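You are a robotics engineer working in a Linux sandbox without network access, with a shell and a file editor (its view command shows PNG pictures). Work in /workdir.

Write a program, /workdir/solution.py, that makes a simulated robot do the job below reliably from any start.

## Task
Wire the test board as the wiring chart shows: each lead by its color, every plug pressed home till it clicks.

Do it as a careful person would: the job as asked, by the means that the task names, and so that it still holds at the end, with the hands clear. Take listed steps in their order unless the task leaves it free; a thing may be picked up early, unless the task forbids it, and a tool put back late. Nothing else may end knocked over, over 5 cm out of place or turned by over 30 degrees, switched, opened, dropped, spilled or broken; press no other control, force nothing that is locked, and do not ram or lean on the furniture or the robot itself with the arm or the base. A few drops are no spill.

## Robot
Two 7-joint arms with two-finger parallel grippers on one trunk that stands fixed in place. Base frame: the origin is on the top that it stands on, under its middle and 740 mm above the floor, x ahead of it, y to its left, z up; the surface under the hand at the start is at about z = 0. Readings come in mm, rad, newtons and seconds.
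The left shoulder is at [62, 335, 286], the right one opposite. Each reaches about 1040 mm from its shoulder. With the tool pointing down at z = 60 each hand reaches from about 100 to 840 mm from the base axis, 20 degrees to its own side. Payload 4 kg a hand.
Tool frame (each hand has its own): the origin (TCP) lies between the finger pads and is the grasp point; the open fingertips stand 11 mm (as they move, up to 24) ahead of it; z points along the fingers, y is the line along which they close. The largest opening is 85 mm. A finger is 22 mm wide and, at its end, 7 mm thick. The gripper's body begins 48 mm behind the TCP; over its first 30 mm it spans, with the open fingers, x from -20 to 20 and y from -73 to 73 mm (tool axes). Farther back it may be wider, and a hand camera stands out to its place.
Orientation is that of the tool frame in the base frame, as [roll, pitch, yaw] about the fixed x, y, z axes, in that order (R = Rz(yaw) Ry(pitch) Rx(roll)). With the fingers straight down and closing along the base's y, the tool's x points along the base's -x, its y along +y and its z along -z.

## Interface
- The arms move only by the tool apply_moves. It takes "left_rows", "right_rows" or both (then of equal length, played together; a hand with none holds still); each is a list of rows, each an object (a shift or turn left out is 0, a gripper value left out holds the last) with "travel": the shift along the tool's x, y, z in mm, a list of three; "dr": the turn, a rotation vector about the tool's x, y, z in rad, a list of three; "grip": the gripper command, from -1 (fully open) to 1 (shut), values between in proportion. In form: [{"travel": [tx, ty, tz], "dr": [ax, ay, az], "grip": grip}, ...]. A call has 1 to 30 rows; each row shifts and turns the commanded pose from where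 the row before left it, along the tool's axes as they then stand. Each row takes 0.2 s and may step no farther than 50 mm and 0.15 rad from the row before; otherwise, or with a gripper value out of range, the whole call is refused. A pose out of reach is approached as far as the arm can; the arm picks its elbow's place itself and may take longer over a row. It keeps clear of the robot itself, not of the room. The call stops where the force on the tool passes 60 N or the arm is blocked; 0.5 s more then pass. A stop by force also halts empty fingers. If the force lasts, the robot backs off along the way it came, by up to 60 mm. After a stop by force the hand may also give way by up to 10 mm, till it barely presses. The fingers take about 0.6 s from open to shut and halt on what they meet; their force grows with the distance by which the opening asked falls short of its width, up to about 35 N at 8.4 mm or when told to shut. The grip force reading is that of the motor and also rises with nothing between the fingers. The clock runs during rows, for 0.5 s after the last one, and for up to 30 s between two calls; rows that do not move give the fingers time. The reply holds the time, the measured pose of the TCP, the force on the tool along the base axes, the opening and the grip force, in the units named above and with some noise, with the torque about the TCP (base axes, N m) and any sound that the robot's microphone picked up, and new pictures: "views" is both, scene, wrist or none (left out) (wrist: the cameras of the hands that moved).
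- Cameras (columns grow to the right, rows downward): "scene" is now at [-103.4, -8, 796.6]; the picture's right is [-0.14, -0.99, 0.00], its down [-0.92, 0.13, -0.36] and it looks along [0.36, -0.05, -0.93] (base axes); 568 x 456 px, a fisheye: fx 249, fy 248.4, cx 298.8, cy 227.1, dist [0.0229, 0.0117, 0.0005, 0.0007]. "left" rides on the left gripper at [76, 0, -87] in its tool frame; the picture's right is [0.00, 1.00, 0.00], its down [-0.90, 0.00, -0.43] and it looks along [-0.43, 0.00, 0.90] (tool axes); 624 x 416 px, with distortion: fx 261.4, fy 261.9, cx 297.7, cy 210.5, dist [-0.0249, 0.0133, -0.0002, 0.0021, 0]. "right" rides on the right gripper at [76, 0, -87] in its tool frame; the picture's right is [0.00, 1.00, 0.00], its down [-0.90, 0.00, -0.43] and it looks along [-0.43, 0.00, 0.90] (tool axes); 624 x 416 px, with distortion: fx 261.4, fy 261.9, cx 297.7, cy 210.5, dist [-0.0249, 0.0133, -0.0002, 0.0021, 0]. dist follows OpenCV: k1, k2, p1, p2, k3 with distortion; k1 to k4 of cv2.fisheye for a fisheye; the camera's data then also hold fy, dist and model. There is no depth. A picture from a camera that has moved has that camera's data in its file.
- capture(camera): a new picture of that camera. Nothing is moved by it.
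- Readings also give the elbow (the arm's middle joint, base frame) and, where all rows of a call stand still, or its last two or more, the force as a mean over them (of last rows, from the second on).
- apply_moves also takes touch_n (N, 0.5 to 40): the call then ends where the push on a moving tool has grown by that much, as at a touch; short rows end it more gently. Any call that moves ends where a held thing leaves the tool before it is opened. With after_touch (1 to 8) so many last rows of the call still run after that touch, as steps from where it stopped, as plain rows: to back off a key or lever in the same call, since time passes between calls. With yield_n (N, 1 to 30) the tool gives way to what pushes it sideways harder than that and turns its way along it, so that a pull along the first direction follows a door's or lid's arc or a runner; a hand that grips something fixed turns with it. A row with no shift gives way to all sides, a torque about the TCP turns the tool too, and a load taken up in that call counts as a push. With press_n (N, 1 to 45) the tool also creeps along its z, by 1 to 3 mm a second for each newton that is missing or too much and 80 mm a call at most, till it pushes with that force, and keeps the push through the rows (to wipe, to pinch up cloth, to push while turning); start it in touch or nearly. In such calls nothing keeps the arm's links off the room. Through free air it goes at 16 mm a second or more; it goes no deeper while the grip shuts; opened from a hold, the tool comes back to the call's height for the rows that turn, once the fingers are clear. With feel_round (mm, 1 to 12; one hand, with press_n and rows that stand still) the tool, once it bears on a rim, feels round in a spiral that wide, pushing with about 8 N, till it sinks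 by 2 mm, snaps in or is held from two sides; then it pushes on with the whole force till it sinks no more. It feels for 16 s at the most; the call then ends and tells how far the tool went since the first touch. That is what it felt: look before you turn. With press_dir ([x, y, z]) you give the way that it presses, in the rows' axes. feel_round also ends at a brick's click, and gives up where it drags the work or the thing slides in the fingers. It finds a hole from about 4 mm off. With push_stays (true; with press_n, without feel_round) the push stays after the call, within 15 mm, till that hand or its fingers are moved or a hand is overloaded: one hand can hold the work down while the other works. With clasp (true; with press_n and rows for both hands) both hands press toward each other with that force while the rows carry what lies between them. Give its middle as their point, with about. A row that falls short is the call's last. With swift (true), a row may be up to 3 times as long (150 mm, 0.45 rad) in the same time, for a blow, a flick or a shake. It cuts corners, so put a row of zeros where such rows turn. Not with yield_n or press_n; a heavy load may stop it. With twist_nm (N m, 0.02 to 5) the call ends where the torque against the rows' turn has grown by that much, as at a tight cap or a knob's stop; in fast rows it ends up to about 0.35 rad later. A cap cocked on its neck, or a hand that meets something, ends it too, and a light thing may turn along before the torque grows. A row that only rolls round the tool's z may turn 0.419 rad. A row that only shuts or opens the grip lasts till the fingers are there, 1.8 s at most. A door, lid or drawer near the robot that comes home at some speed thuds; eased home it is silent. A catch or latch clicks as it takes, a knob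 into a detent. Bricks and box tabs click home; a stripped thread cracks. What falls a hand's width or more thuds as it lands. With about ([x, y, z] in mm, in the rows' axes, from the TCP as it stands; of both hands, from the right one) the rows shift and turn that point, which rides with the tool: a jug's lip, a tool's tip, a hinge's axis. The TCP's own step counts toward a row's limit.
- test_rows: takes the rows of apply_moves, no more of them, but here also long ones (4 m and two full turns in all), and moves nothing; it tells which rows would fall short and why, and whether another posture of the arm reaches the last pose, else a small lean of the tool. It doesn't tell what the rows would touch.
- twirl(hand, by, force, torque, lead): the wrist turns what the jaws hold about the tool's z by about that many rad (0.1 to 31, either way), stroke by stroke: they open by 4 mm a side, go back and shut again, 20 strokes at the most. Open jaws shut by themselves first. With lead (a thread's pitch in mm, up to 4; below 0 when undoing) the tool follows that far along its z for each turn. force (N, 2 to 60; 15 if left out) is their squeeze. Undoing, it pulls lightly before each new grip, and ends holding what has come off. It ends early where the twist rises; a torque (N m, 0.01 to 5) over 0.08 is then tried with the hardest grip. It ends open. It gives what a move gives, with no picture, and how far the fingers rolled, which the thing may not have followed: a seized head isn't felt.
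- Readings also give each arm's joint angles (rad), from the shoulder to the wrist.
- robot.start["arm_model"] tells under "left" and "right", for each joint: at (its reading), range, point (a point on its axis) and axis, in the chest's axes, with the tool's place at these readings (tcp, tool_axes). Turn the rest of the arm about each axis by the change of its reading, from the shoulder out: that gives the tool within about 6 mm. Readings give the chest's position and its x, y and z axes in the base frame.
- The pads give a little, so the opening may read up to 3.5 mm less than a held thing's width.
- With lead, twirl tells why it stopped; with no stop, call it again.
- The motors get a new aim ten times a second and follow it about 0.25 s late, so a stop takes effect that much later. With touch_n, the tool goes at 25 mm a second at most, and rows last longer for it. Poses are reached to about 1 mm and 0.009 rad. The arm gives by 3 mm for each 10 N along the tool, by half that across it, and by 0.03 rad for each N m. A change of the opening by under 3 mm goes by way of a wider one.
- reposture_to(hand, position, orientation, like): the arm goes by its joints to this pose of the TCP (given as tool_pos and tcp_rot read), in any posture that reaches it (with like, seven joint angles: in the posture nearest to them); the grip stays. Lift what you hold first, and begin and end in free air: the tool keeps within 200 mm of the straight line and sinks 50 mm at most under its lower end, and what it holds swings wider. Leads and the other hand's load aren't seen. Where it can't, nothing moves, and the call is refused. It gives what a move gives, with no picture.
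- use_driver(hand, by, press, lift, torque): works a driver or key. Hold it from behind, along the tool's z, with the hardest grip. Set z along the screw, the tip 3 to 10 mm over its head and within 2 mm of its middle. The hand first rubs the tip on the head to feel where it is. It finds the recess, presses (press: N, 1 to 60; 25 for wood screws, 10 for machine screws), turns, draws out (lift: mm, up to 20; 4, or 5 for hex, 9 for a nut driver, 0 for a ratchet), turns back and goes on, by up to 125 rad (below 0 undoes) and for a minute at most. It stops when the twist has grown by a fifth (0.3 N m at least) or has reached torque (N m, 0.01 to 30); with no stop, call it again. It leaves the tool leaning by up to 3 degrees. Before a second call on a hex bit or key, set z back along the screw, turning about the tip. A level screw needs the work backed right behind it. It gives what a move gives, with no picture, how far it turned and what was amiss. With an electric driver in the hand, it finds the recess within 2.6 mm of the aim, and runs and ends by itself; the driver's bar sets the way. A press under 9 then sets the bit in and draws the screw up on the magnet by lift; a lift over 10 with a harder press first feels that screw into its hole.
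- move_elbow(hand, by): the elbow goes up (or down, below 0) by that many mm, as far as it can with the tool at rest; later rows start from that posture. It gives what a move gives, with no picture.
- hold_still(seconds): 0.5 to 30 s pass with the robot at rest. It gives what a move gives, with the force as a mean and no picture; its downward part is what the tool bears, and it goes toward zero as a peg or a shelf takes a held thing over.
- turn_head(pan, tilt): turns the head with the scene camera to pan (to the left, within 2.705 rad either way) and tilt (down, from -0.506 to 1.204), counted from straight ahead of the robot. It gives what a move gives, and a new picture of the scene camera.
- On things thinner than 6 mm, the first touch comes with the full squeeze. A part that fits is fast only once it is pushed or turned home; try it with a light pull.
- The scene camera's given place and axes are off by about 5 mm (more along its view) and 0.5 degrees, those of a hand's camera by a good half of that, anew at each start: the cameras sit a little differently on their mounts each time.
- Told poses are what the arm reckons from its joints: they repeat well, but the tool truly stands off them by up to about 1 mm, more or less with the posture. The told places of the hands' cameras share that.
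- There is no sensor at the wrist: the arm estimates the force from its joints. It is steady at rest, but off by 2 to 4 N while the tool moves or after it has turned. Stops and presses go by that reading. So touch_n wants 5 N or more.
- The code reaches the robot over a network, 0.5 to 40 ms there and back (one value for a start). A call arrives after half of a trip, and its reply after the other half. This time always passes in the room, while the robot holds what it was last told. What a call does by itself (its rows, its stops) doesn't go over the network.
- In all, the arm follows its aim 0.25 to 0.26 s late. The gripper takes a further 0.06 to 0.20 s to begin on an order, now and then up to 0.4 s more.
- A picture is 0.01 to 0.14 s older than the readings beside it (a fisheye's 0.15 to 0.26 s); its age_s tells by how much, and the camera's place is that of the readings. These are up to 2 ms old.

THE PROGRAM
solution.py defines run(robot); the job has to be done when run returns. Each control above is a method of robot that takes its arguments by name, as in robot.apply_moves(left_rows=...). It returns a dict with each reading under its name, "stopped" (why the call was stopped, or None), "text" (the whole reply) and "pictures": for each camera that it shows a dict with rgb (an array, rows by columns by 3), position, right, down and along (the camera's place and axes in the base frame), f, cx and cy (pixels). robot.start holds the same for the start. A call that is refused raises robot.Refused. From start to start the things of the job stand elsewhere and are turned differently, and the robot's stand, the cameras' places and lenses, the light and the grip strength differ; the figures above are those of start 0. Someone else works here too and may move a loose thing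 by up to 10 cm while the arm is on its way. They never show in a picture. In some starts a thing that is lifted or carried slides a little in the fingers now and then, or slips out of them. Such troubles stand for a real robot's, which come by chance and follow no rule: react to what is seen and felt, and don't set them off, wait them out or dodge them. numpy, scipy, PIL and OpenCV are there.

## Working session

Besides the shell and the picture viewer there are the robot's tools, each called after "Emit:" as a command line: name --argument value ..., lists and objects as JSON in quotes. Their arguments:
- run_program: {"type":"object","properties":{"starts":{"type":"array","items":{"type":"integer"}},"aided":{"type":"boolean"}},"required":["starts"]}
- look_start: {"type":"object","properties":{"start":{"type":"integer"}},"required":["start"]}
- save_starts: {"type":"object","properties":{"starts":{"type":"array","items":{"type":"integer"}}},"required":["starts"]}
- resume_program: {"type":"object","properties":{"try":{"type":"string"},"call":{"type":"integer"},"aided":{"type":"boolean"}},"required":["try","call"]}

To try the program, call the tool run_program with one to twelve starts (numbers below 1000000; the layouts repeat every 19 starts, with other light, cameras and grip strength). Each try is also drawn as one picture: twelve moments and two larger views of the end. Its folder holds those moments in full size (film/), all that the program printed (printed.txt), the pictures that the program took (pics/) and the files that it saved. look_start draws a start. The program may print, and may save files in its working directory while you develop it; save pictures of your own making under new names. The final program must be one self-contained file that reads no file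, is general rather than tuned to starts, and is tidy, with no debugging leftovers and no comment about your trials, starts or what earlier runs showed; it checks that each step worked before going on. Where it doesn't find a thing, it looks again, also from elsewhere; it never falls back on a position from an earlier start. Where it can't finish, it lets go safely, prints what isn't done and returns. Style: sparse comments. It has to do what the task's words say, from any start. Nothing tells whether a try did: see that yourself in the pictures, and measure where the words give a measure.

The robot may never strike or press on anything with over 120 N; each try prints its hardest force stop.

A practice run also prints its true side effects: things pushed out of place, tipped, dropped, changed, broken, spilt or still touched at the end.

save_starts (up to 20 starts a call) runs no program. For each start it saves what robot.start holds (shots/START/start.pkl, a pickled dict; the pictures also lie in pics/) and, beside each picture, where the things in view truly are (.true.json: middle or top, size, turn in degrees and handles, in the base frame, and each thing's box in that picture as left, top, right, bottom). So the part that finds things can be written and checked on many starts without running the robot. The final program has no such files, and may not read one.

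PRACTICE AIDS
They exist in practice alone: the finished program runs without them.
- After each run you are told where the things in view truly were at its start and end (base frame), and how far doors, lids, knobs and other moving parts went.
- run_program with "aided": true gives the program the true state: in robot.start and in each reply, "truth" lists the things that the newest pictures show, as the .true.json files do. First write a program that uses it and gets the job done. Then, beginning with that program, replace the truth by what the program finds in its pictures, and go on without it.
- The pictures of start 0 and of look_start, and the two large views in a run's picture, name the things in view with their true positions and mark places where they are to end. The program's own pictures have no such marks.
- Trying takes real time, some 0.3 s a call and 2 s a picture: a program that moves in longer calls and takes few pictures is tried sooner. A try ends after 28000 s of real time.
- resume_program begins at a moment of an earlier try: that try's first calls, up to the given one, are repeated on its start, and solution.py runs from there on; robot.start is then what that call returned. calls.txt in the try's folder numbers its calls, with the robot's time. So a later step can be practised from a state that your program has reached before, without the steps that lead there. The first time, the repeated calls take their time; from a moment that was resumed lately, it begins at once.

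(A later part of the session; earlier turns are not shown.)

View /workdir/v/a.png

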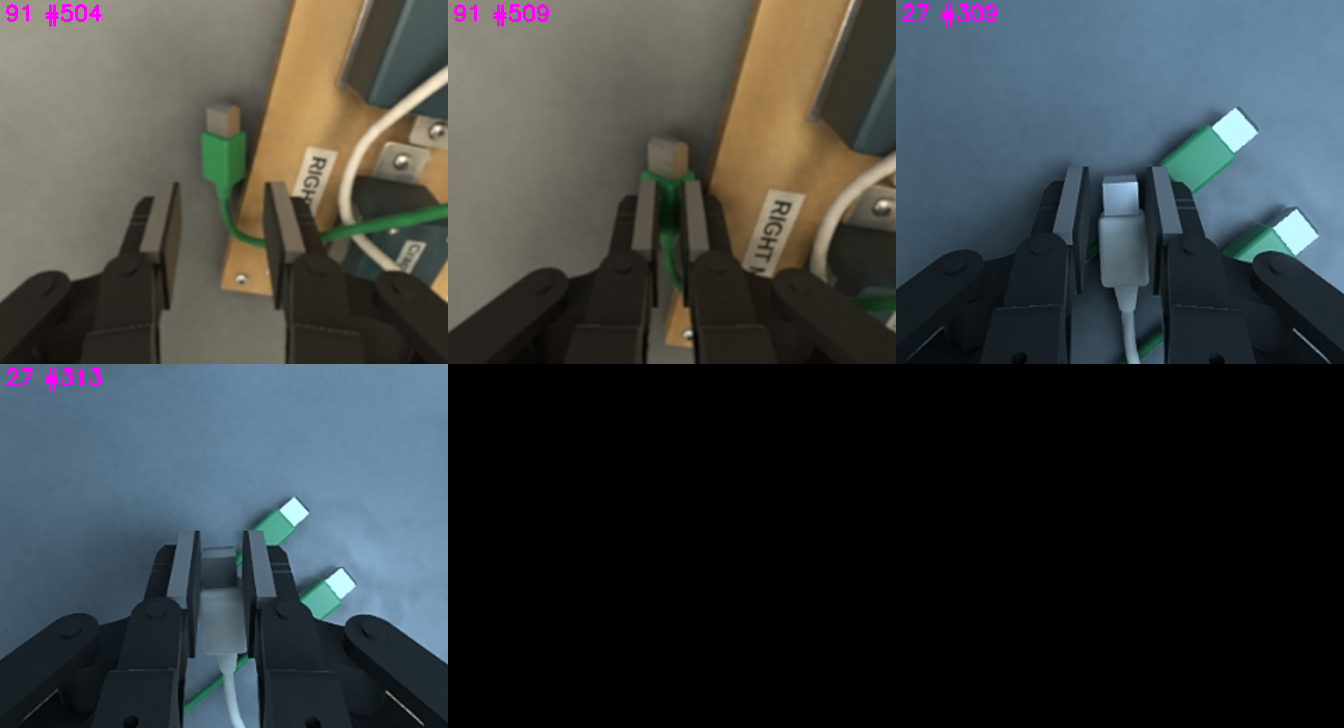

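```bash
cd /workdir && ls && wc -l src/* && cat build.sh final.py && grep -n 'debug(' src/*.py | head -50
```

```text
ba.pkl
ba.py
base0.py
boards.pkl
build.sh
cal.pkl
collect.py
cr.py
data.py
dbg.py
e1.py
e2.py
e3.py
e4.py
e5.py
e6.py
e7.py
e8_head.py
ed.py
ends.py
feas.py
final.py
hd.py
hdata.py
lg.py
model0.py
mont.py
p1.py
pics
pp.py
pr.sh
pr2.sh
probe_head.py
runs
shots
sm.sh
sol.py
solution.py
src
start0
sv.py
t1.py
t10.py
t11.py
t12.py
t13.py
t14.py
t15.py
t16.py
t17.py
t18.py
t19.py
t2.py
t20.py
t21.py
t22.py
t23.py
t24.py
t25.py
t26.py
t27.py
t28.py
t29.py
t3.py
t30.py
t31.py
t32.py
t33.py
t34.py
t35.py
t36.py
t37.py
t38.py
t39.py
t4.py
t40.py
t41.py
t42.py
t43.py
t5.py
t6.py
t7.py
t8.py
t9.py
t_cal.py
t_cal2.py
t_ch.py
t_col.py
t_d.py
t_f.py
t_h.py
t_i.py
t_map.py
t_mat.py
t_ortho.py
t_plan.py
t_plug.py
t_r.py
t_shape.py
tr.py
v
vis0.py
   120 src/a_head.py
   191 src/b_kin.py
   119 src/c_cam.py
   131 src/d_board.py
   103 src/d_chart.py
   249 src/d_plug.py
   298 src/e_arm.py
   188 src/f_plan.py
   561 src/g_job.py
  1960 total
#!/bin/sh
cd /workdir; cat src/*.py > sol.py; cat sol.py $@ > solution.py
import ast,glob,re
src=''.join(open(f).read() for f in sorted(glob.glob('/workdir/src/*.py')))
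lines=src.split('\n')
for n in ast.walk(ast.parse(src)):
    if isinstance(n,ast.Expr) and isinstance(n.value,ast.Call) and getattr(n.value.func,'id','')=='debug':
        assert n.lineno==n.end_lineno
        a=n.value.args
        lines[n.lineno-1]=' '*n.col_offset+ast.get_source_segment(src,a[-1]) if a[0].value=='push' else None
out='\n'.join(l for l in lines if l is not None)
tree=ast.parse(out); assert 'debug' not in out and 'truth' not in out
open('/workdir/solution.py','w').write(out)
import collections
words=collections.Counter(re.findall(r'[A-Za-z_]\w*',out))
for n in ast.walk(tree):
    name=n.name if isinstance(n,(ast.FunctionDef,ast.ClassDef)) else n.id if isinstance(n,ast.Name) else n.attr if isinstance(n,ast.Attribute) and isinstance(n.ctx,ast.Store) else (n.asname or n.name) if isinstance(n,ast.alias) else None
    if name and words[name]==1 and name not in dir(__builtins__) and not name.startswith('__') and name!='run': print('once:',name)
    if isinstance(n,ast.FunctionDef):
        loads={m.id for m in ast.walk(n) if isinstance(m,ast.Name) and isinstance(m.ctx,ast.Load)}
        stores={m.id for m in ast.walk(n) if isinstance(m,ast.Name) and isinstance(m.ctx,ast.Store)}|{a.arg for a in n.args.args}
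        if stores-loads-{'_','self'}: print('unused in',n.name,stores-loads-{'_','self'})
print(len(out.split('\n')),'lines; longest',max(map(len,out.split('\n'))))
src/d_plug.py:246:        debug("follow", None, best.p - old.p, score(best))
src/e_arm.py:98:            debug("narrowed", self, self.pose.p - goal.p)
src/g_job.py:62:        debug("survey", self)
src/g_job.py:128:            debug("inspect", self, arm, colour, plugs)
src/g_job.py:167:        debug("search", self, colour, np.round(self.sightings[colour]).tolist())
src/g_job.py:179:        debug("plans", self, plans)
src/g_job.py:210:            debug("hover", self, arm, end.colour, end.plug, 0)
src/g_job.py:215:            debug("hover", self, arm, end.colour, end.plug, 0)
src/g_job.py:222:            debug("regrip", self, rolls, arm.gap)
src/g_job.py:241:        debug("held", self, arm)
src/g_job.py:250:        debug("tow", self, arm.hand, round(_, 1), tool.p, gap, tool.R[:, 2], end.plug.local(tool((0, 0, 20))))
src/g_job.py:266:        debug("pinched", self, arm.pose.p - tool.p, arm.reading("finger_gap"), arm.look() and "")
src/g_job.py:284:        debug("laid", self, arm.pose(carried.p), heading(-(arm.pose @ carried).R[:, 0]), arm.gap)
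src/g_job.py:314:        debug("station", self, arm, arc[0])
src/g_job.py:322:            debug("pivot", self, arm, lag)
src/g_job.py:369:        debug("light", self, 17, firmly, round(heading(-home.R[:, 0])))
src/g_job.py:371:        debug("push", self, arm, home, arm.slide(home.shifted(-3 * Z), step=2.5, touch_n=7))
src/g_job.py:373:            debug("push", self, arm, home, arm.slide(wait=8, **push))
src/g_job.py:375:            debug("push", self, arm, home, arm.slide(wait=4, feel_round=4, **push))
src/g_job.py:379:                debug("push", self, arm, home, arm.slide(Pose(tip - R @ hold.tip, R), step=0.5, wait=3, **push))
src/g_job.py:383:            debug("push", self, arm, home, arm.slide(wait=5, yield_n=3, **dict(push, press_n=20)))
src/g_job.py:398:                debug("seated", self, arm)
src/g_job.py:463:                debug("review", self, name, score, raised[name])
src/g_job.py:464:                if name in seated and (score < 0.3 or raised[name] > -0.015 or debug("more", self, name)):
src/g_job.py:467:                    debug("review", self, name + "*", second, raised[name])
src/g_job.py:497:            debug("over", self, colour, overlying)
src/g_job.py:561:    debug("end", job)
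```

```bash
cd /workdir && cat src/job.py 2>/dev/null || ls src
```

```text
a_head.py
b_kin.py
c_cam.py
d_board.py
d_chart.py
d_plug.py
e_arm.py
f_plan.py
g_job.py
```

```bash
cd /workdir && sed -n 1,300p src/g_job.py
```

```text
# ---------------------------------------------------------------- the job

class Job:
    def __init__(self, robot):
        self.link, self.room = Link(robot), Room()
        self.left, self.right = self.arms = [Arm(self.link, self.room, hand) for hand in SIDE]
        self.left.other, self.right.other = self.right, self.left
        self.wiring = {}
        self.sightings = {colour: [] for colour in COLOURS}
        self.setbacks = dict.fromkeys(COLOURS, 0)
        self.streak = dict.fromkeys(COLOURS, 0)  # setbacks since a lead's last click
        self.seats = {}  # the hand's yaw and the kind of grip with which a plug went into each socket
        self.proud, self.doubted = set(), set()  # sockets in which a plug stands without being home, and all that ever seemed so
        self.above = {colour: set() for colour in COLOURS}  # leads seen to lie on each lead
        self.misses, self.pinches = [], []  # where grasps failed, and where leads were towed from
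        self.cover = lambda points: np.zeros(points.shape[:-1])

    def overviews(self):
        """Views of the whole table: first by the head, then by the hands."""
        for pan, tilt in ((0.0, 1.0), (0.4, 0.8), (-0.4, 0.8)):
            picture = self.link.call("turn_head", pan=pan, tilt=tilt)["pictures"]["scene"]
            view = View(picture, white_balance(picture))
            for rod in self.left.rods() + self.right.rods() + PILLARS:
                view.hide_rod(*rod)
            yield view
        for arm in self.arms:
            view = arm.look_along((420, 0, 0), 580, 180 - 20 * arm.side, 10)
            arm.park()
            yield view

    def survey(self):
        room = self.room
        for arm in self.arms:
            x, y, z = arm.pose.p
            arm.slide(Pose((min(x, 400), y, max(z, 345)), arm.pose.R), gap=32)
            arm.park()
        for scene in self.overviews():
            board = find_board(scene)
            chart = board and find_chart(scene, board)
            if chart:
                break
        else:
            raise Trouble("the board and its chart aren't to be seen")
        room.board, room.chart, views = board, chart, [scene]
        for arm in self.arms[::-1]:
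            s = arm.side
            arm.other.park()
            wide = [arm.look(), arm.look_along((250, 400 * s, 0), 400, 60 * s, 10),
                    arm.look_along(room.board((30, 320 * s, 0)), 400, 40 * s, 0), arm.look_along((210, 150 * s, 0), 360, 0, 10)]
            self.study_board(arm)
            room.board = arm.board.toward(self.right.board, 0.5)
            room.chart, scene.pose = (room.board @ board.inverse() @ pose for pose in (chart, scene.told))
            for view in wide:
                view.pose = view.told.nudged(arm.mount)
            views += wide
        self.study_chart(self.left)
        map_obstacles(views, room)
        for colour in COLOURS:
            self.sight(colour, views[2:5] + views[6:])
        debug("survey", self)

    def study_board(self, arm):
        for farther in (0, 30, 60):
            shots = [(arm.look_along(self.room.board((-20, 40 * arm.side, 30)), distance + farther, yaw * arm.side, lean), arm.pose)
                     for distance, yaw, lean in ((300, 10, 10), (260, 0, -12), (250, 90, 20), (260, 170, 10))]
            arm.board, arm.mount, fitting = calibrate(*zip(*shots), arm.gap, self.room.board)
            if fitting > 40:
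                arm.slide(gap=SHUT, wait=1)
                return
        raise Trouble("the board doesn't look as expected")

    def study_chart(self, arm):
        scores = []
        for count, (y, z) in enumerate(((0, 170), (-40, 70), (-70, 180), (-110, 50), (60, 130))):
            view = arm.look_along(chart_face(self.room.chart)((0, y, z)), 270, 180, 44)
            self.room.chart = fit_chart(view, self.room.chart, (12, 8, 4, 2))
            scores.append(chart_scores(view, self.room.chart))
            wiring, margin = read_chart(scores)
            if count and margin > 0.04:
                self.wiring = wiring
                return
        raise Trouble("the chart can't be read")

    def open_sockets(self, colour):
        return [name for name in self.wiring[colour] if name not in self.room.seated]

    def anchors(self, colour):
        return [self.room.socket(name) for name in self.wiring[colour] if name in self.room.seated]

    def loose(self, colour, points):
        """Whether a loose plug of this colour can be at these points."""
        free = (self.room.distance(points) > 2) & (trunk_distance(points) > 0) & (norm(points - self.room.board.p) < 720)
        return np.all([free] + [norm(points - anchor) < LEAD_LENGTH for anchor in self.anchors(colour)], 0)

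    def merit(self, score, place):
        """A plug's score, less where other things lay from the start."""
        return score - 0.2 * (self.room.clutter_distance(place[None])[0] < 6)

    def missed(self, place):
        return sum(norm(place - miss) < 20 for miss in self.misses)

    def sight(self, colour, views):
        """Notes where plugs of a colour seem to lie, the likeliest first."""
        found = [(self.merit(score, pose.p) - pose.p[2] / 150, pose.p)
                 for view in views for score, pose in find_plugs([view], colour, lambda p: self.loose(colour, p))]
        places = []
        for _, place in sorted(found, key=lambda f: -sum(max(score, 0) ** 3 for score, p in found if norm(p - f[1]) < 25)):
            if all(norm(place - other) > 25 for other in places):
                places.append(place)
        self.sightings[colour] = places[:4]

    def arm_for(self, place):
        return self.left if place[1] > self.room.board.p[1] / 2 else self.right

    def inspect(self, colour, place):
        """Plugs near a place with their merits, and the views that show them."""
        def found(views, radius):
            plugs = find_plugs(views, colour, lambda p: self.loose(colour, p) & (norm(p - place) < radius))
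            return sorted(((self.merit(score, pose.p), pose) for score, pose in plugs), key=lambda plug: -plug[0])

        arm, views = self.arm_for(place), []
        arm.other.park()
        for distance, enough in ((250, np.inf), (210, 0.7), (230, 0.5)):
            views.append(arm.look_at(place, distance, views))
            plugs = found(views, 170) if views[1:] else []
            debug("inspect", self, arm, colour, plugs)
            if plugs and plugs[0][0] > enough and sum(view.sees(plugs[0][1].p) for view in views) > 1:
                return [plug for plug in plugs if plug[0] > max(0.5, 0.72 * plugs[0][0])][:len(self.open_sockets(colour))], views
            rough = found(views[-1:], 220)
            if rough and rough[0][0] > 0.4:
                place = rough[0][1].p if norm(rough[0][1].p - place) > 50 else place
            elif views[1:] and not (plugs and plugs[0][0] > 0.35):
                break
        return [], views

    def locate(self, colour):
        """The loose ends of a lead. A doubtful find counts only after a look everywhere else."""
        finds, searched = [], False
        while all(certainty < 0.7 for certainty, *_ in finds) and (self.sightings[colour] or not searched):
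            if not self.sightings[colour]:
                searched = True
                self.search(colour)
                continue
            place = self.sightings[colour].pop(0)
            if (all(norm(place - anchor) < LEAD_LENGTH + 60 for anchor in self.anchors(colour))
                    and all(norm(place - plugs[0][1].p) > 50 for _, plugs, _ in finds)):
                with suppress(Trouble):
                    plugs, views = self.inspect(colour, place)
                    finds += [(merit - 0.08 * min(self.missed(plug.p), 2), plugs, views) for merit, plug in plugs[:1]]
        if not finds:
            raise Lost("no loose plug of it is to be seen")
        _, plugs, views = max(finds, key=lambda find: find[0])
        self.sightings[colour] = [plug.p for _, plug in plugs]
        return [End(views, colour, plug) for _, plug in plugs]

    def search(self, colour):
        views = []
        for side, (x, y, distance) in product((1, -1), ((-170, 380, 340), (30, 340, 340), (-190, 120, 340), (-30, 90, 310), (60, 120, 310))):
            place = self.room.board((x, y * side, 0))
            if all(norm(place - anchor) < LEAD_LENGTH for anchor in self.anchors(colour)):
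                with suppress(Trouble):
                    self.arm_for(place).other.park()
                    views.append(self.arm_for(place).look_at(place, distance + 20 * (self.setbacks[colour] % 3), views[-1:]))
        self.sight(colour, views)
        debug("search", self, colour, np.round(self.sightings[colour]).tolist())

    def pick(self, colour, ends):
        """Takes up a plug and gives the arm and its socket. One that no hand can take is towed into the open."""
        place = ends[0].plug.p
        self.left.tether = self.right.tether = (self.anchors(colour) + [ends[-1].plug.p])[0]
        names, plans = sorted(self.open_sockets(colour), key=lambda name: norm(self.room.socket(name) - place)), []
        for rank, (name, arm) in enumerate(product(names, (self.arm_for(place), self.arm_for(place).other))):
            for end in ends if all(plan[0] > 6 for _, plan, *_ in plans) else ():
                if plan := plan_grasp(arm, end, name, 48 - 13 * (self.streak[colour] % 3)):
                    plan = plan[0] + 3 * self.missed(end.plug.p), *plan[1:]
                    plans.append((plan[0] + 1.5 * rank + norm(end.plug.p - self.room.socket(name)) / 40, plan, end, arm, name))
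        debug("plans", self, plans)
        if all(plan[0] > 7.5 for _, plan, *_ in plans) and self.tow(ends, min([plan[0] for _, plan, *_ in plans] + [np.inf])):
            raise Trouble("its plug had to be moved to where a hand can take it")
        if not plans:
            self.streak[colour] += 1
            raise Trouble("no hand can get at its plug")
        _, (_, style, gap, postures), end, arm, name = min(plans, key=lambda plan: plan[0])
        self.cover = end.cover
        self.misses.append(end.plug.p)
        arm.other.park()
        arm.travel(self.room.above(grasp(end.plug, colour, *style)[0], GRASP_HOVER), postures)
        arm.open(gap)
        self.close_on(arm, end, *style)
        self.misses.pop()
        self.sightings[colour] = [other.plug.p for other in ends if other is not end] + [end.plug.p]
        arm.lift(self.room.above(arm.aim, 65).p[2])
        self.check_hold(arm, 1.0)
        return arm, name

    def close_on(self, arm, end, lean, height):
        """Goes down on a plug, following it if it stirs, and grips it. One that lies on an edge is tried again with the hand rolled."""
        def aimed(roll=0):
            for share, steeper in product((1, 0.6), (0, 8, -8)):
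                tool, hold = grasp(end.plug, end.colour, lean - steeper, 5.5 if roll else height, share * roll)
                if arm.leeway(tool, arm.gap) > -1.5 and len(arm.postures(tool)[0]):
                    return tool, hold
            raise Trouble("the hand has no room at the plug")

        for above in (GRASP_HOVER, 22):
            if not end.follow(arm.look(arm.reach(aimed()[0].shifted(above * Z), wait=2, views="wrist"))) and above > 22:
                raise Trouble("the plug is no longer where it was")
            debug("hover", self, arm, end.colour, end.plug, 0)
        for _ in range(3):
            tool, hold = aimed()
            arm.lower(tool, 4)
            end.follow(arm.look())
            debug("hover", self, arm, end.colour, end.plug, 0)
            if abs((end.plug.p - tool(hold.middle)) @ end.plug.R[:, 0]) < 3:
                break
            arm.slide(arm.aim.shifted(4 * Z))
        likelier = np.copysign(22, np.sin(4 * np.arctan2(*end.plug.R[2, 1:])))
        rolls = [likelier, -likelier]
        while not self.grip(arm, tool, hold):
            debug("regrip", self, rolls, arm.gap)
            if not rolls or not 17 < arm.gap < 23:
                raise Trouble("the fingers didn't close on the plug's sides")
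            arm.slide(gap=27, wait=2)
            tool, hold = aimed(rolls.pop(0))
            arm.reach(tool.shifted(6 * Z))
            arm.lower(tool, 4)

    def grip(self, arm, tool, hold, widest=17.4):
        """Closes softly, and squeezes only if no more than a plug's width is between the fingers."""
        arm.slide(gap=14.5, wait=4)
        if arm.gap < widest:
            arm.slide(gap=0, wait=2)
        if 12.5 < arm.gap < 17.2:
            arm.hold = Hold(hold.colour, arm.pose.local(tool(hold.middle)) * (1, 0, 1), hold.slant, arm.gap > 15.1)
        return arm.hold

    def check_hold(self, arm, trust=0.4):
        arm.hold = arm.hold.measured(arm.look(), arm.pose, trust)
        debug("held", self, arm)

    def tow(self, ends, limit):
        """Moves a plug to open table, if there is a way that costs less than the limit."""
        plans = [(plan[0] + (arm is not self.arm_for(end.plug.p)), *plan[1:], arm, end)
                 for arm, end in product(self.arms, ends) if (plan := plan_tow(arm, end, self.pinches))]
        if all(plan[0] >= limit for plan in plans):
            return False
        _, tool, gap, postures, arm, end = min(plans, key=lambda plan: plan[0])
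        debug("tow", self, arm.hand, round(_, 1), tool.p, gap, tool.R[:, 2], end.plug.local(tool((0, 0, 20))))
        self.cover = end.cover
        self.pinches.append(tool.p)
        arm.other.park()
        arm.travel(self.room.above(tool, GRASP_HOVER), postures)
        arm.open(gap)
        before = end.plug.p
        end.follow(arm.look(arm.reach(tool.shifted(35 * Z), wait=2, views="wrist")))
        following = tool.shifted((end.plug.p - before) * (1, 1, 0))
        tool = following if arm.leeway(following.shifted(5 * Z), gap) > 1.5 else tool
        arm.reach(tool.shifted(30 * Z))
        arm.lower(tool.shifted(-3 * Z), 16)
        arm.slide(arm.aim.shifted((finger_reach(10) - finger_reach(gap)) * Z), gap=min(gap - 4, 12), wait=4)
        if arm.gap > (17.4 if end.crowding(tool, (gap, 18)) > 0.5 else 22):
            raise Trouble("the fingers closed on more than its lead")
        arm.slide(gap=0, wait=3)
        debug("pinched", self, arm.pose.p - tool.p, arm.reading("finger_gap"), arm.look() and "")
        if arm.gap < 0.3:
            raise Trouble("the fingers missed its cable")
        carried, axes = arm.pose.inverse() @ end.plug, arm.aim.R
        arm.lift(self.room.above(tool, 65).p[2])
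        self.lay_down(arm, end.colour, carried, axes)
        return True

    def lay_down(self, arm, colour, carried, axes):
        arm.other.tether = arm.tether
        takers = [hand for hand in self.arms if all(usual_insertions(hand, name, colour) for name in self.open_sockets(colour))]
        for _, (tool, postures) in zip(range(4), resting_places(arm, carried, axes, self.cover, takers or self.arms)):
            with suppress(Trouble):
                arm.travel(self.room.above(tool, GRASP_HOVER), postures, tethered=True)
                arm.reach(tool.shifted(25 * Z))
                break
        arm.slide(Pose((*arm.aim.p[:2], 22), arm.aim.R), step=5, touch_n=7)
        self.sightings[colour].insert(0, arm.pose(carried.p))
        debug("laid", self, arm.pose(carried.p), heading(-(arm.pose @ carried).R[:, 0]), arm.gap)
        self.let_go(arm)

    def let_go(self, arm):
        arm.hold = None
        arm.slide(gap=max(arm.gap, 23), wait=2)
        arm.rise(arm.aim.p[2] + 35)
        arm.slide(gap=32)
        aside = arm.aim.shifted(35 * unit(arm.aim.R[:, 0] * (1, 1, 0)) + 50 * Z)
        if arm.hand_clearance(aside, 32) > 10 and len(arm.postures(aside)[0]):
            arm.slide(aside, step=15)
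        arm.rise(LOOP_HEIGHT)
        arm.slide(gap=SHUT if arm.pose.p[2] > 200 else None, wait=1)
        arm.busy = False

    def straighten(self, arm, name):
        hold = arm.hold
```

```bash
cd /workdir && sed -n 300,561p src/g_job.py
```

```text
        hold = arm.hold
        onward, plans = insertions(arm, name, hold.straightened()), []
        for arc, back, cost in stations(arm, hold) if onward else ():
            before, after = (self.room.above(pose.shifted(back), 75) for pose in (arc[0], arc[-1]))
            options, costs = arm.postures(before, arc[0], arc[-1], after)
            if len(options):
                costs = costs + chain(arm, options, onward)
                detour = norm(arm.pose.p - arc[0].p) + norm(arc[0].p - self.room.socket(name))
                cost += detour / 120 + (arm.effort(arm.q, options) + costs).min()
                plans.append((cost, arc, back, before, after, (options, costs)))
        if not plans:
            raise Trouble(f"the plug can't be stood upright for {name}")
        _, arc, back, before, after, postures = min(plans, key=lambda plan: plan[0])
        arm.travel(before, postures, tethered=True)
        debug("station", self, arm, arc[0])
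        arm.reach(arc[0].shifted(back + 25 * Z))
        arm.reach(arc[0].shifted(back), step=5, touch_n=10)
        arm.reach(arc[0], gap=arm.gap - 3.3, wait=2)
        arm.slide(*arc[1:])
        arm.hold = hold.straightened()
        for _ in range(2):
            lag = (arm.pose(arm.hold.tip) - arc[-1](arm.hold.tip)) @ unit(back)
            debug("pivot", self, arm, lag)
            if 1.2 < lag < 9:
                arm.slide(arm.aim.shifted(-0.9 * lag * unit(back)), step=1)
        arm.slide(gap=0, wait=2)
        arm.reach(arc[-1].shifted(back), after, step=12)
        self.check_hold(arm)

    def hover(self, arm, name, hold, yaws=None, tried=()):
        """Goes above a socket and gives the hand's yaw there, if possible one unlike those tried."""
        ways = insertions(arm, name, hold, yaws)
        if not ways:
            raise Trouble(f"the {arm.hand} hand can't get at {name}")
        yaw, *postures = min(ways, key=lambda way: chain(arm, arm.q, [way]) + sum(4 * ((way[0] - old + 45) % 360 < 90) for old in tried))
        home = hold.upright_at(arm.board(SOCKETS[name]) - 2 * hold.prong[0] * Z, yaw)
        arm.travel(self.room.above(home, SOCKET_HOVER), postures, tethered=bool(arm.hold))
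        return yaw

    def insert(self, arm, name, aside, tried):
        """Tries once to press the held plug home. Coming in low from aside pushes a stray cable off the socket."""
        socket, depth = arm.board(SOCKETS[name]), 2 * arm.hold.prong[0]
        yaw, hover = self.hover(arm, name, arm.hold, tried=tried), arm.aim
        tried.append(yaw)
        self.check_hold(arm)
        if abs(arm.hold.slant) < Hold.ASKEW + 6:
            shifts = [arm.board.R @ aside * sign for sign in (1, -1)]
            shift = next((s for s in shifts if arm.leeway(arm.hold.upright_at(socket + s, yaw), 16) > 2), np.zeros(3))
            arm.reach(arm.hold.upright_at(socket + shift + 16 * Z, yaw), step=20)
            self.check_hold(arm, 1.0)
            if shift.any():
                arm.slide(*(arm.hold.upright_at(socket + share * shift + 2 * Z, yaw) for share in (1, -0.3)), step=3, touch_n=8)
            arm.reach(arm.hold.upright_at(socket + (3 if shift.any() else 7) * Z, yaw))
            self.seats[name] = yaw, arm.hold.wide
            if self.press(arm, arm.hold.upright_at(socket - depth * Z, yaw), firmly=len(tried) > 3):
                return True
            arm.rise(hover.p[2], step=8)
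            self.check_hold(arm, 0.2)
        return False

    def press(self, arm, home, firmly):
        """Pushes the plug down and feels for the socket; true once it has clicked. A light push doesn't crush a cable under it."""
        def clicked():
            return self.link.heard("snap") > clicks

        def entered():
            return -6 < arm.pose.p[2] - home.p[2] < 2 * hold.prong[0] - 3.5 and norm((arm.pose.p - home.p)[:2]) < 9

        clicks, hold = self.link.heard("snap"), arm.hold
        debug("light", self, 17, firmly, round(heading(-home.R[:, 0])))
        push = {"press_n": 20 if firmly else 17, "press_dir": (-Z @ home.R).tolist()}
        debug("push", self, arm, home, arm.slide(home.shifted(-3 * Z), step=2.5, touch_n=7))
        if not clicked() and entered():
            debug("push", self, arm, home, arm.slide(wait=8, **push))
        if not clicked() and arm.pose.p[2] > home.p[2] - 3 and (firmly or not entered()):
            debug("push", self, arm, home, arm.slide(wait=4, feel_round=4, **push))
        for angle in (4, -8, 12, -16, 8) if firmly else (0,):
            if not clicked() and entered():
                tip, R = arm.aim(hold.tip), arm.aim.R @ turn(Y, angle)
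                debug("push", self, arm, home, arm.slide(Pose(tip - R @ hold.tip, R), step=0.5, wait=3, **push))
        if clicked():
            arm.slide(gap=19, wait=1)  # a fresh grip lets a skewed plug right itself
            arm.slide(gap=0, wait=2)
            debug("push", self, arm, home, arm.slide(wait=5, yield_n=3, **dict(push, press_n=20)))
        return clicked()

    def seat(self, arm, name):
        colour, socket, tried = arm.hold.colour, self.room.socket(name) * (1, 1, 0), []
        for attempt, aside in enumerate((0 * X, 0 * X, 14 * X, 16 * Y, 0 * X)):
            if attempt in (2, 4):
                arm.hold = arm.hold.swivelled(max(arm.hold.slant, 40))
            for _ in range(3):
                if arm.hold.slant > Hold.ASKEW:
                    self.straighten(arm, name)
            if self.insert(arm, name, aside, tried):
                self.room.seated[name], self.streak[colour] = colour, 0
                self.sightings[colour] = [socket + unit(p - socket) * min(norm(p - socket), 210) for p in self.sightings[colour][:1]]
                self.let_go(arm)
                debug("seated", self, arm)
                return
        raise Trouble(f"the plug didn't click into {name}")

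    def draw_out(self, name):
        """Takes up a plug that stands in its socket. The fingers go down beside it, clear of its cable."""
        colour, socket, (yaw, wide) = self.room.seated.pop(name), self.room.socket(name), self.seats[name]
        hold, yaws = Hold(colour, np.array([-7.0, 0, 21]), Hold.STRAIGHT, wide), [yaw, yaw + 180]
        self.left.tether = self.right.tether = socket + 200 * turn(Z, yaw)[:, 0]
        try:
            arm = self.arm_for(socket)
            arm = arm if insertions(arm, name, hold, yaws) else arm.other
            arm.other.park()
            tool = hold.upright_at(arm.board(SOCKETS[name]) + (1 - 2 * hold.prong[0]) * Z, self.hover(arm, name, hold, yaws))
            shifts = np.outer((24, 16, 8), unit(tool.R[:, 0] * (1, 1, 0)))
            shift = next((shift for shift in shifts if arm.leeway(tool.shifted(shift), 24) > 1), np.zeros(3))
            arm.open(24)
            arm.reach(arm.aim.shifted(shift), tool.shifted(shift + 30 * Z))
            arm.lower(tool.shifted(shift), 5)
            arm.reach(arm.aim.shifted(-shift), step=3, touch_n=10)
            if not self.grip(arm, tool, hold, 18.2):
                raise Trouble(f"the fingers didn't close on the plug in {name}")
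            arm.lift(tool.p[2] + 15, 38)
        except Trouble:
            self.room.seated[name] = colour
            raise
        self.proud.discard(name)
        arm.lift(self.room.above(tool, SOCKET_HOVER).p[2])
        self.check_hold(arm)
        return arm

    def lay_out(self, arm, name):
        """Lifts a held lead and lets its other end down on open table near a socket."""
        spots, space = open_spots(self.room)
        merit = np.minimum(space, 150) - abs(norm(spots - self.room.socket(name)) - 240)
        for spot in spots[np.argsort(-merit)[:60:3]]:
            low = Pose(spot + 110 * Z, leaning(heading(spot - self.room.socket(name)), 0))
            postures = arm.postures(low.shifted(230 * Z), low)
            if len(postures[0]) and arm.hand_clearance(low, 16) > 15:
                arm.lift(340)
                arm.travel(low.shifted(230 * Z), postures)
                arm.reach(low, step=15)
                arm.tether, self.sightings[arm.hold.colour] = spot, [spot]
                self.check_hold(arm)
                return

    def review(self):
        """Looks which sockets hold their plugs, and holds that against the clicks and pops heard."""
        def surplus():
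            return len(seated) - len(self.proud) - self.link.heard("snap") + self.link.heard("pop")

        def looks(places, distance, **options):
            taken = []
            for place in places:
                with suppress(Trouble):
                    taken.append(arm.look_at(place, distance, taken, **options))
            return taken

        seated, raised = self.room.seated, {}
        arm = min(self.arms, key=lambda arm: norm(arm.pose.p - self.room.board.p))
        arm.other.park()
        views = looks(self.room.board([(0, y * arm.side, 50) for y in (80, 0, -80)]), 305)
        for colour, names in self.wiring.items() if views[1:] else ():
            for name in self.seats.keys() & names:
                score, raised[name] = standing_plug(views, colour, arm.board, name)
                debug("review", self, name, score, raised[name])
                if name in seated and (score < 0.3 or raised[name] > -0.015 or debug("more", self, name)):
                    oblique = looks([self.room.socket(name) + 12 * Z] * 3, 260, leans=(-28, 48))
                    second, raised[name] = standing_plug(oblique if oblique[1:] else oblique + views, colour, arm.board, name)
                    debug("review", self, name + "*", second, raised[name])
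                    score = max(score, second)
                if name in seated and score < (0.22 if surplus() > 0 or name in self.proud else 0.1):
                    del seated[name]
                    self.proud.discard(name)
                elif name not in seated and score > 0.35:
                    seated[name] = colour
                    self.proud.update([name] if surplus() > 0 else [])
        for name in sorted(raised.keys() & seated.keys() - self.proud, key=lambda name: -raised[name]):
            if raised[name] > 0 and surplus() > 0 or raised[name] > 0.05 and name not in self.doubted:
                self.proud.add(name)
                self.doubted.add(name)

    def unfinished(self, colour):
        return [name for name in self.wiring[colour] if name in self.proud or name not in self.room.seated]

    def advance(self, colour):
        """Does the next plug of a lead."""
        standing = sorted((name for name in self.wiring[colour] if name in self.room.seated), key=self.proud.__contains__)
        if standing and (standing[-1] in self.proud or self.streak[colour] > 2):
            name = standing[-1]
            self.setbacks[colour] += 1
            self.streak[colour] = 0
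            arm = self.draw_out(name)
            if len(standing) == 1:
                self.lay_out(arm, name)
        else:
            ends = self.locate(colour)
            overlying = set().union(*(end.overlying() for end in ends)) - self.above[colour]
            self.above[colour] |= overlying
            debug("over", self, colour, overlying)
            if any(self.unfinished(other) for other in overlying):
                return
            arm, name = self.pick(colour, ends)
        self.seat(arm, name)

    def recover(self, colour):
        for arm in self.arms:
            with suppress(*FAULTS):
                if arm.hold:
                    arm.slide(gap=0, wait=2)
                    arm.rise(self.room.above(arm.aim, 0).p[2])
                    axes = leaning(heading(-arm.aim.R[:, 0]), min(90 - arm.hold.slant, 45))
                    self.lay_down(arm, colour, arm.hold.pose, axes)
            with suppress(Trouble):
                if arm.busy:
                    self.sightings[colour].insert(0, arm.pose.p * (1, 1, 0))
                    self.let_go(arm)

    def wire(self):
        def urgency(colour):
            row = sum(SOCKETS[name][0] for name in self.wiring[colour])
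            buried = any(other in pending and colour not in self.above[other] for other in self.above[colour])
            return self.setbacks[colour] // 3 + len(self.unfinished(colour)) + 2 * buried, colour != ROUND_LEAD, -row

        reviewed = False
        for _ in range(80):
            pending = [colour for colour in self.wiring if self.unfinished(colour) and self.setbacks[colour] < 12]
            if not pending and reviewed:
                return
            doubtful = not pending
            if pending:
                colour, pops = min(pending, key=urgency), self.link.heard("pop")
                try:
                    self.advance(colour)
                except FAULTS as trouble:
                    print(f"The {colour} lead: {trouble}.")
                    self.setbacks[colour] += 1
                    self.streak[colour] += 1
                    self.recover(colour)
                    doubtful = isinstance(trouble, Lost)
                doubtful |= self.link.heard("pop") > pops
            reviewed = doubtful
            if doubtful:
                with suppress(*FAULTS):
                    self.review()


def run(robot):
    job = Job(robot)
    try:
        job.survey()
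        job.wire()
    except FAULTS as trouble:
        print(f"Stopped: {trouble}.")
    for arm in job.arms:
        with suppress(Trouble):
            arm.park()
            arm.open(85)
    missing = [f"{colour} plug in {name}" for colour in job.wiring for name in job.unfinished(colour)]
    if missing or not job.wiring:
        print("Not done:", ", ".join(missing) or "no lead is wired")
    else:
        print("All leads are wired as the chart shows.")
    debug("end", job)
```

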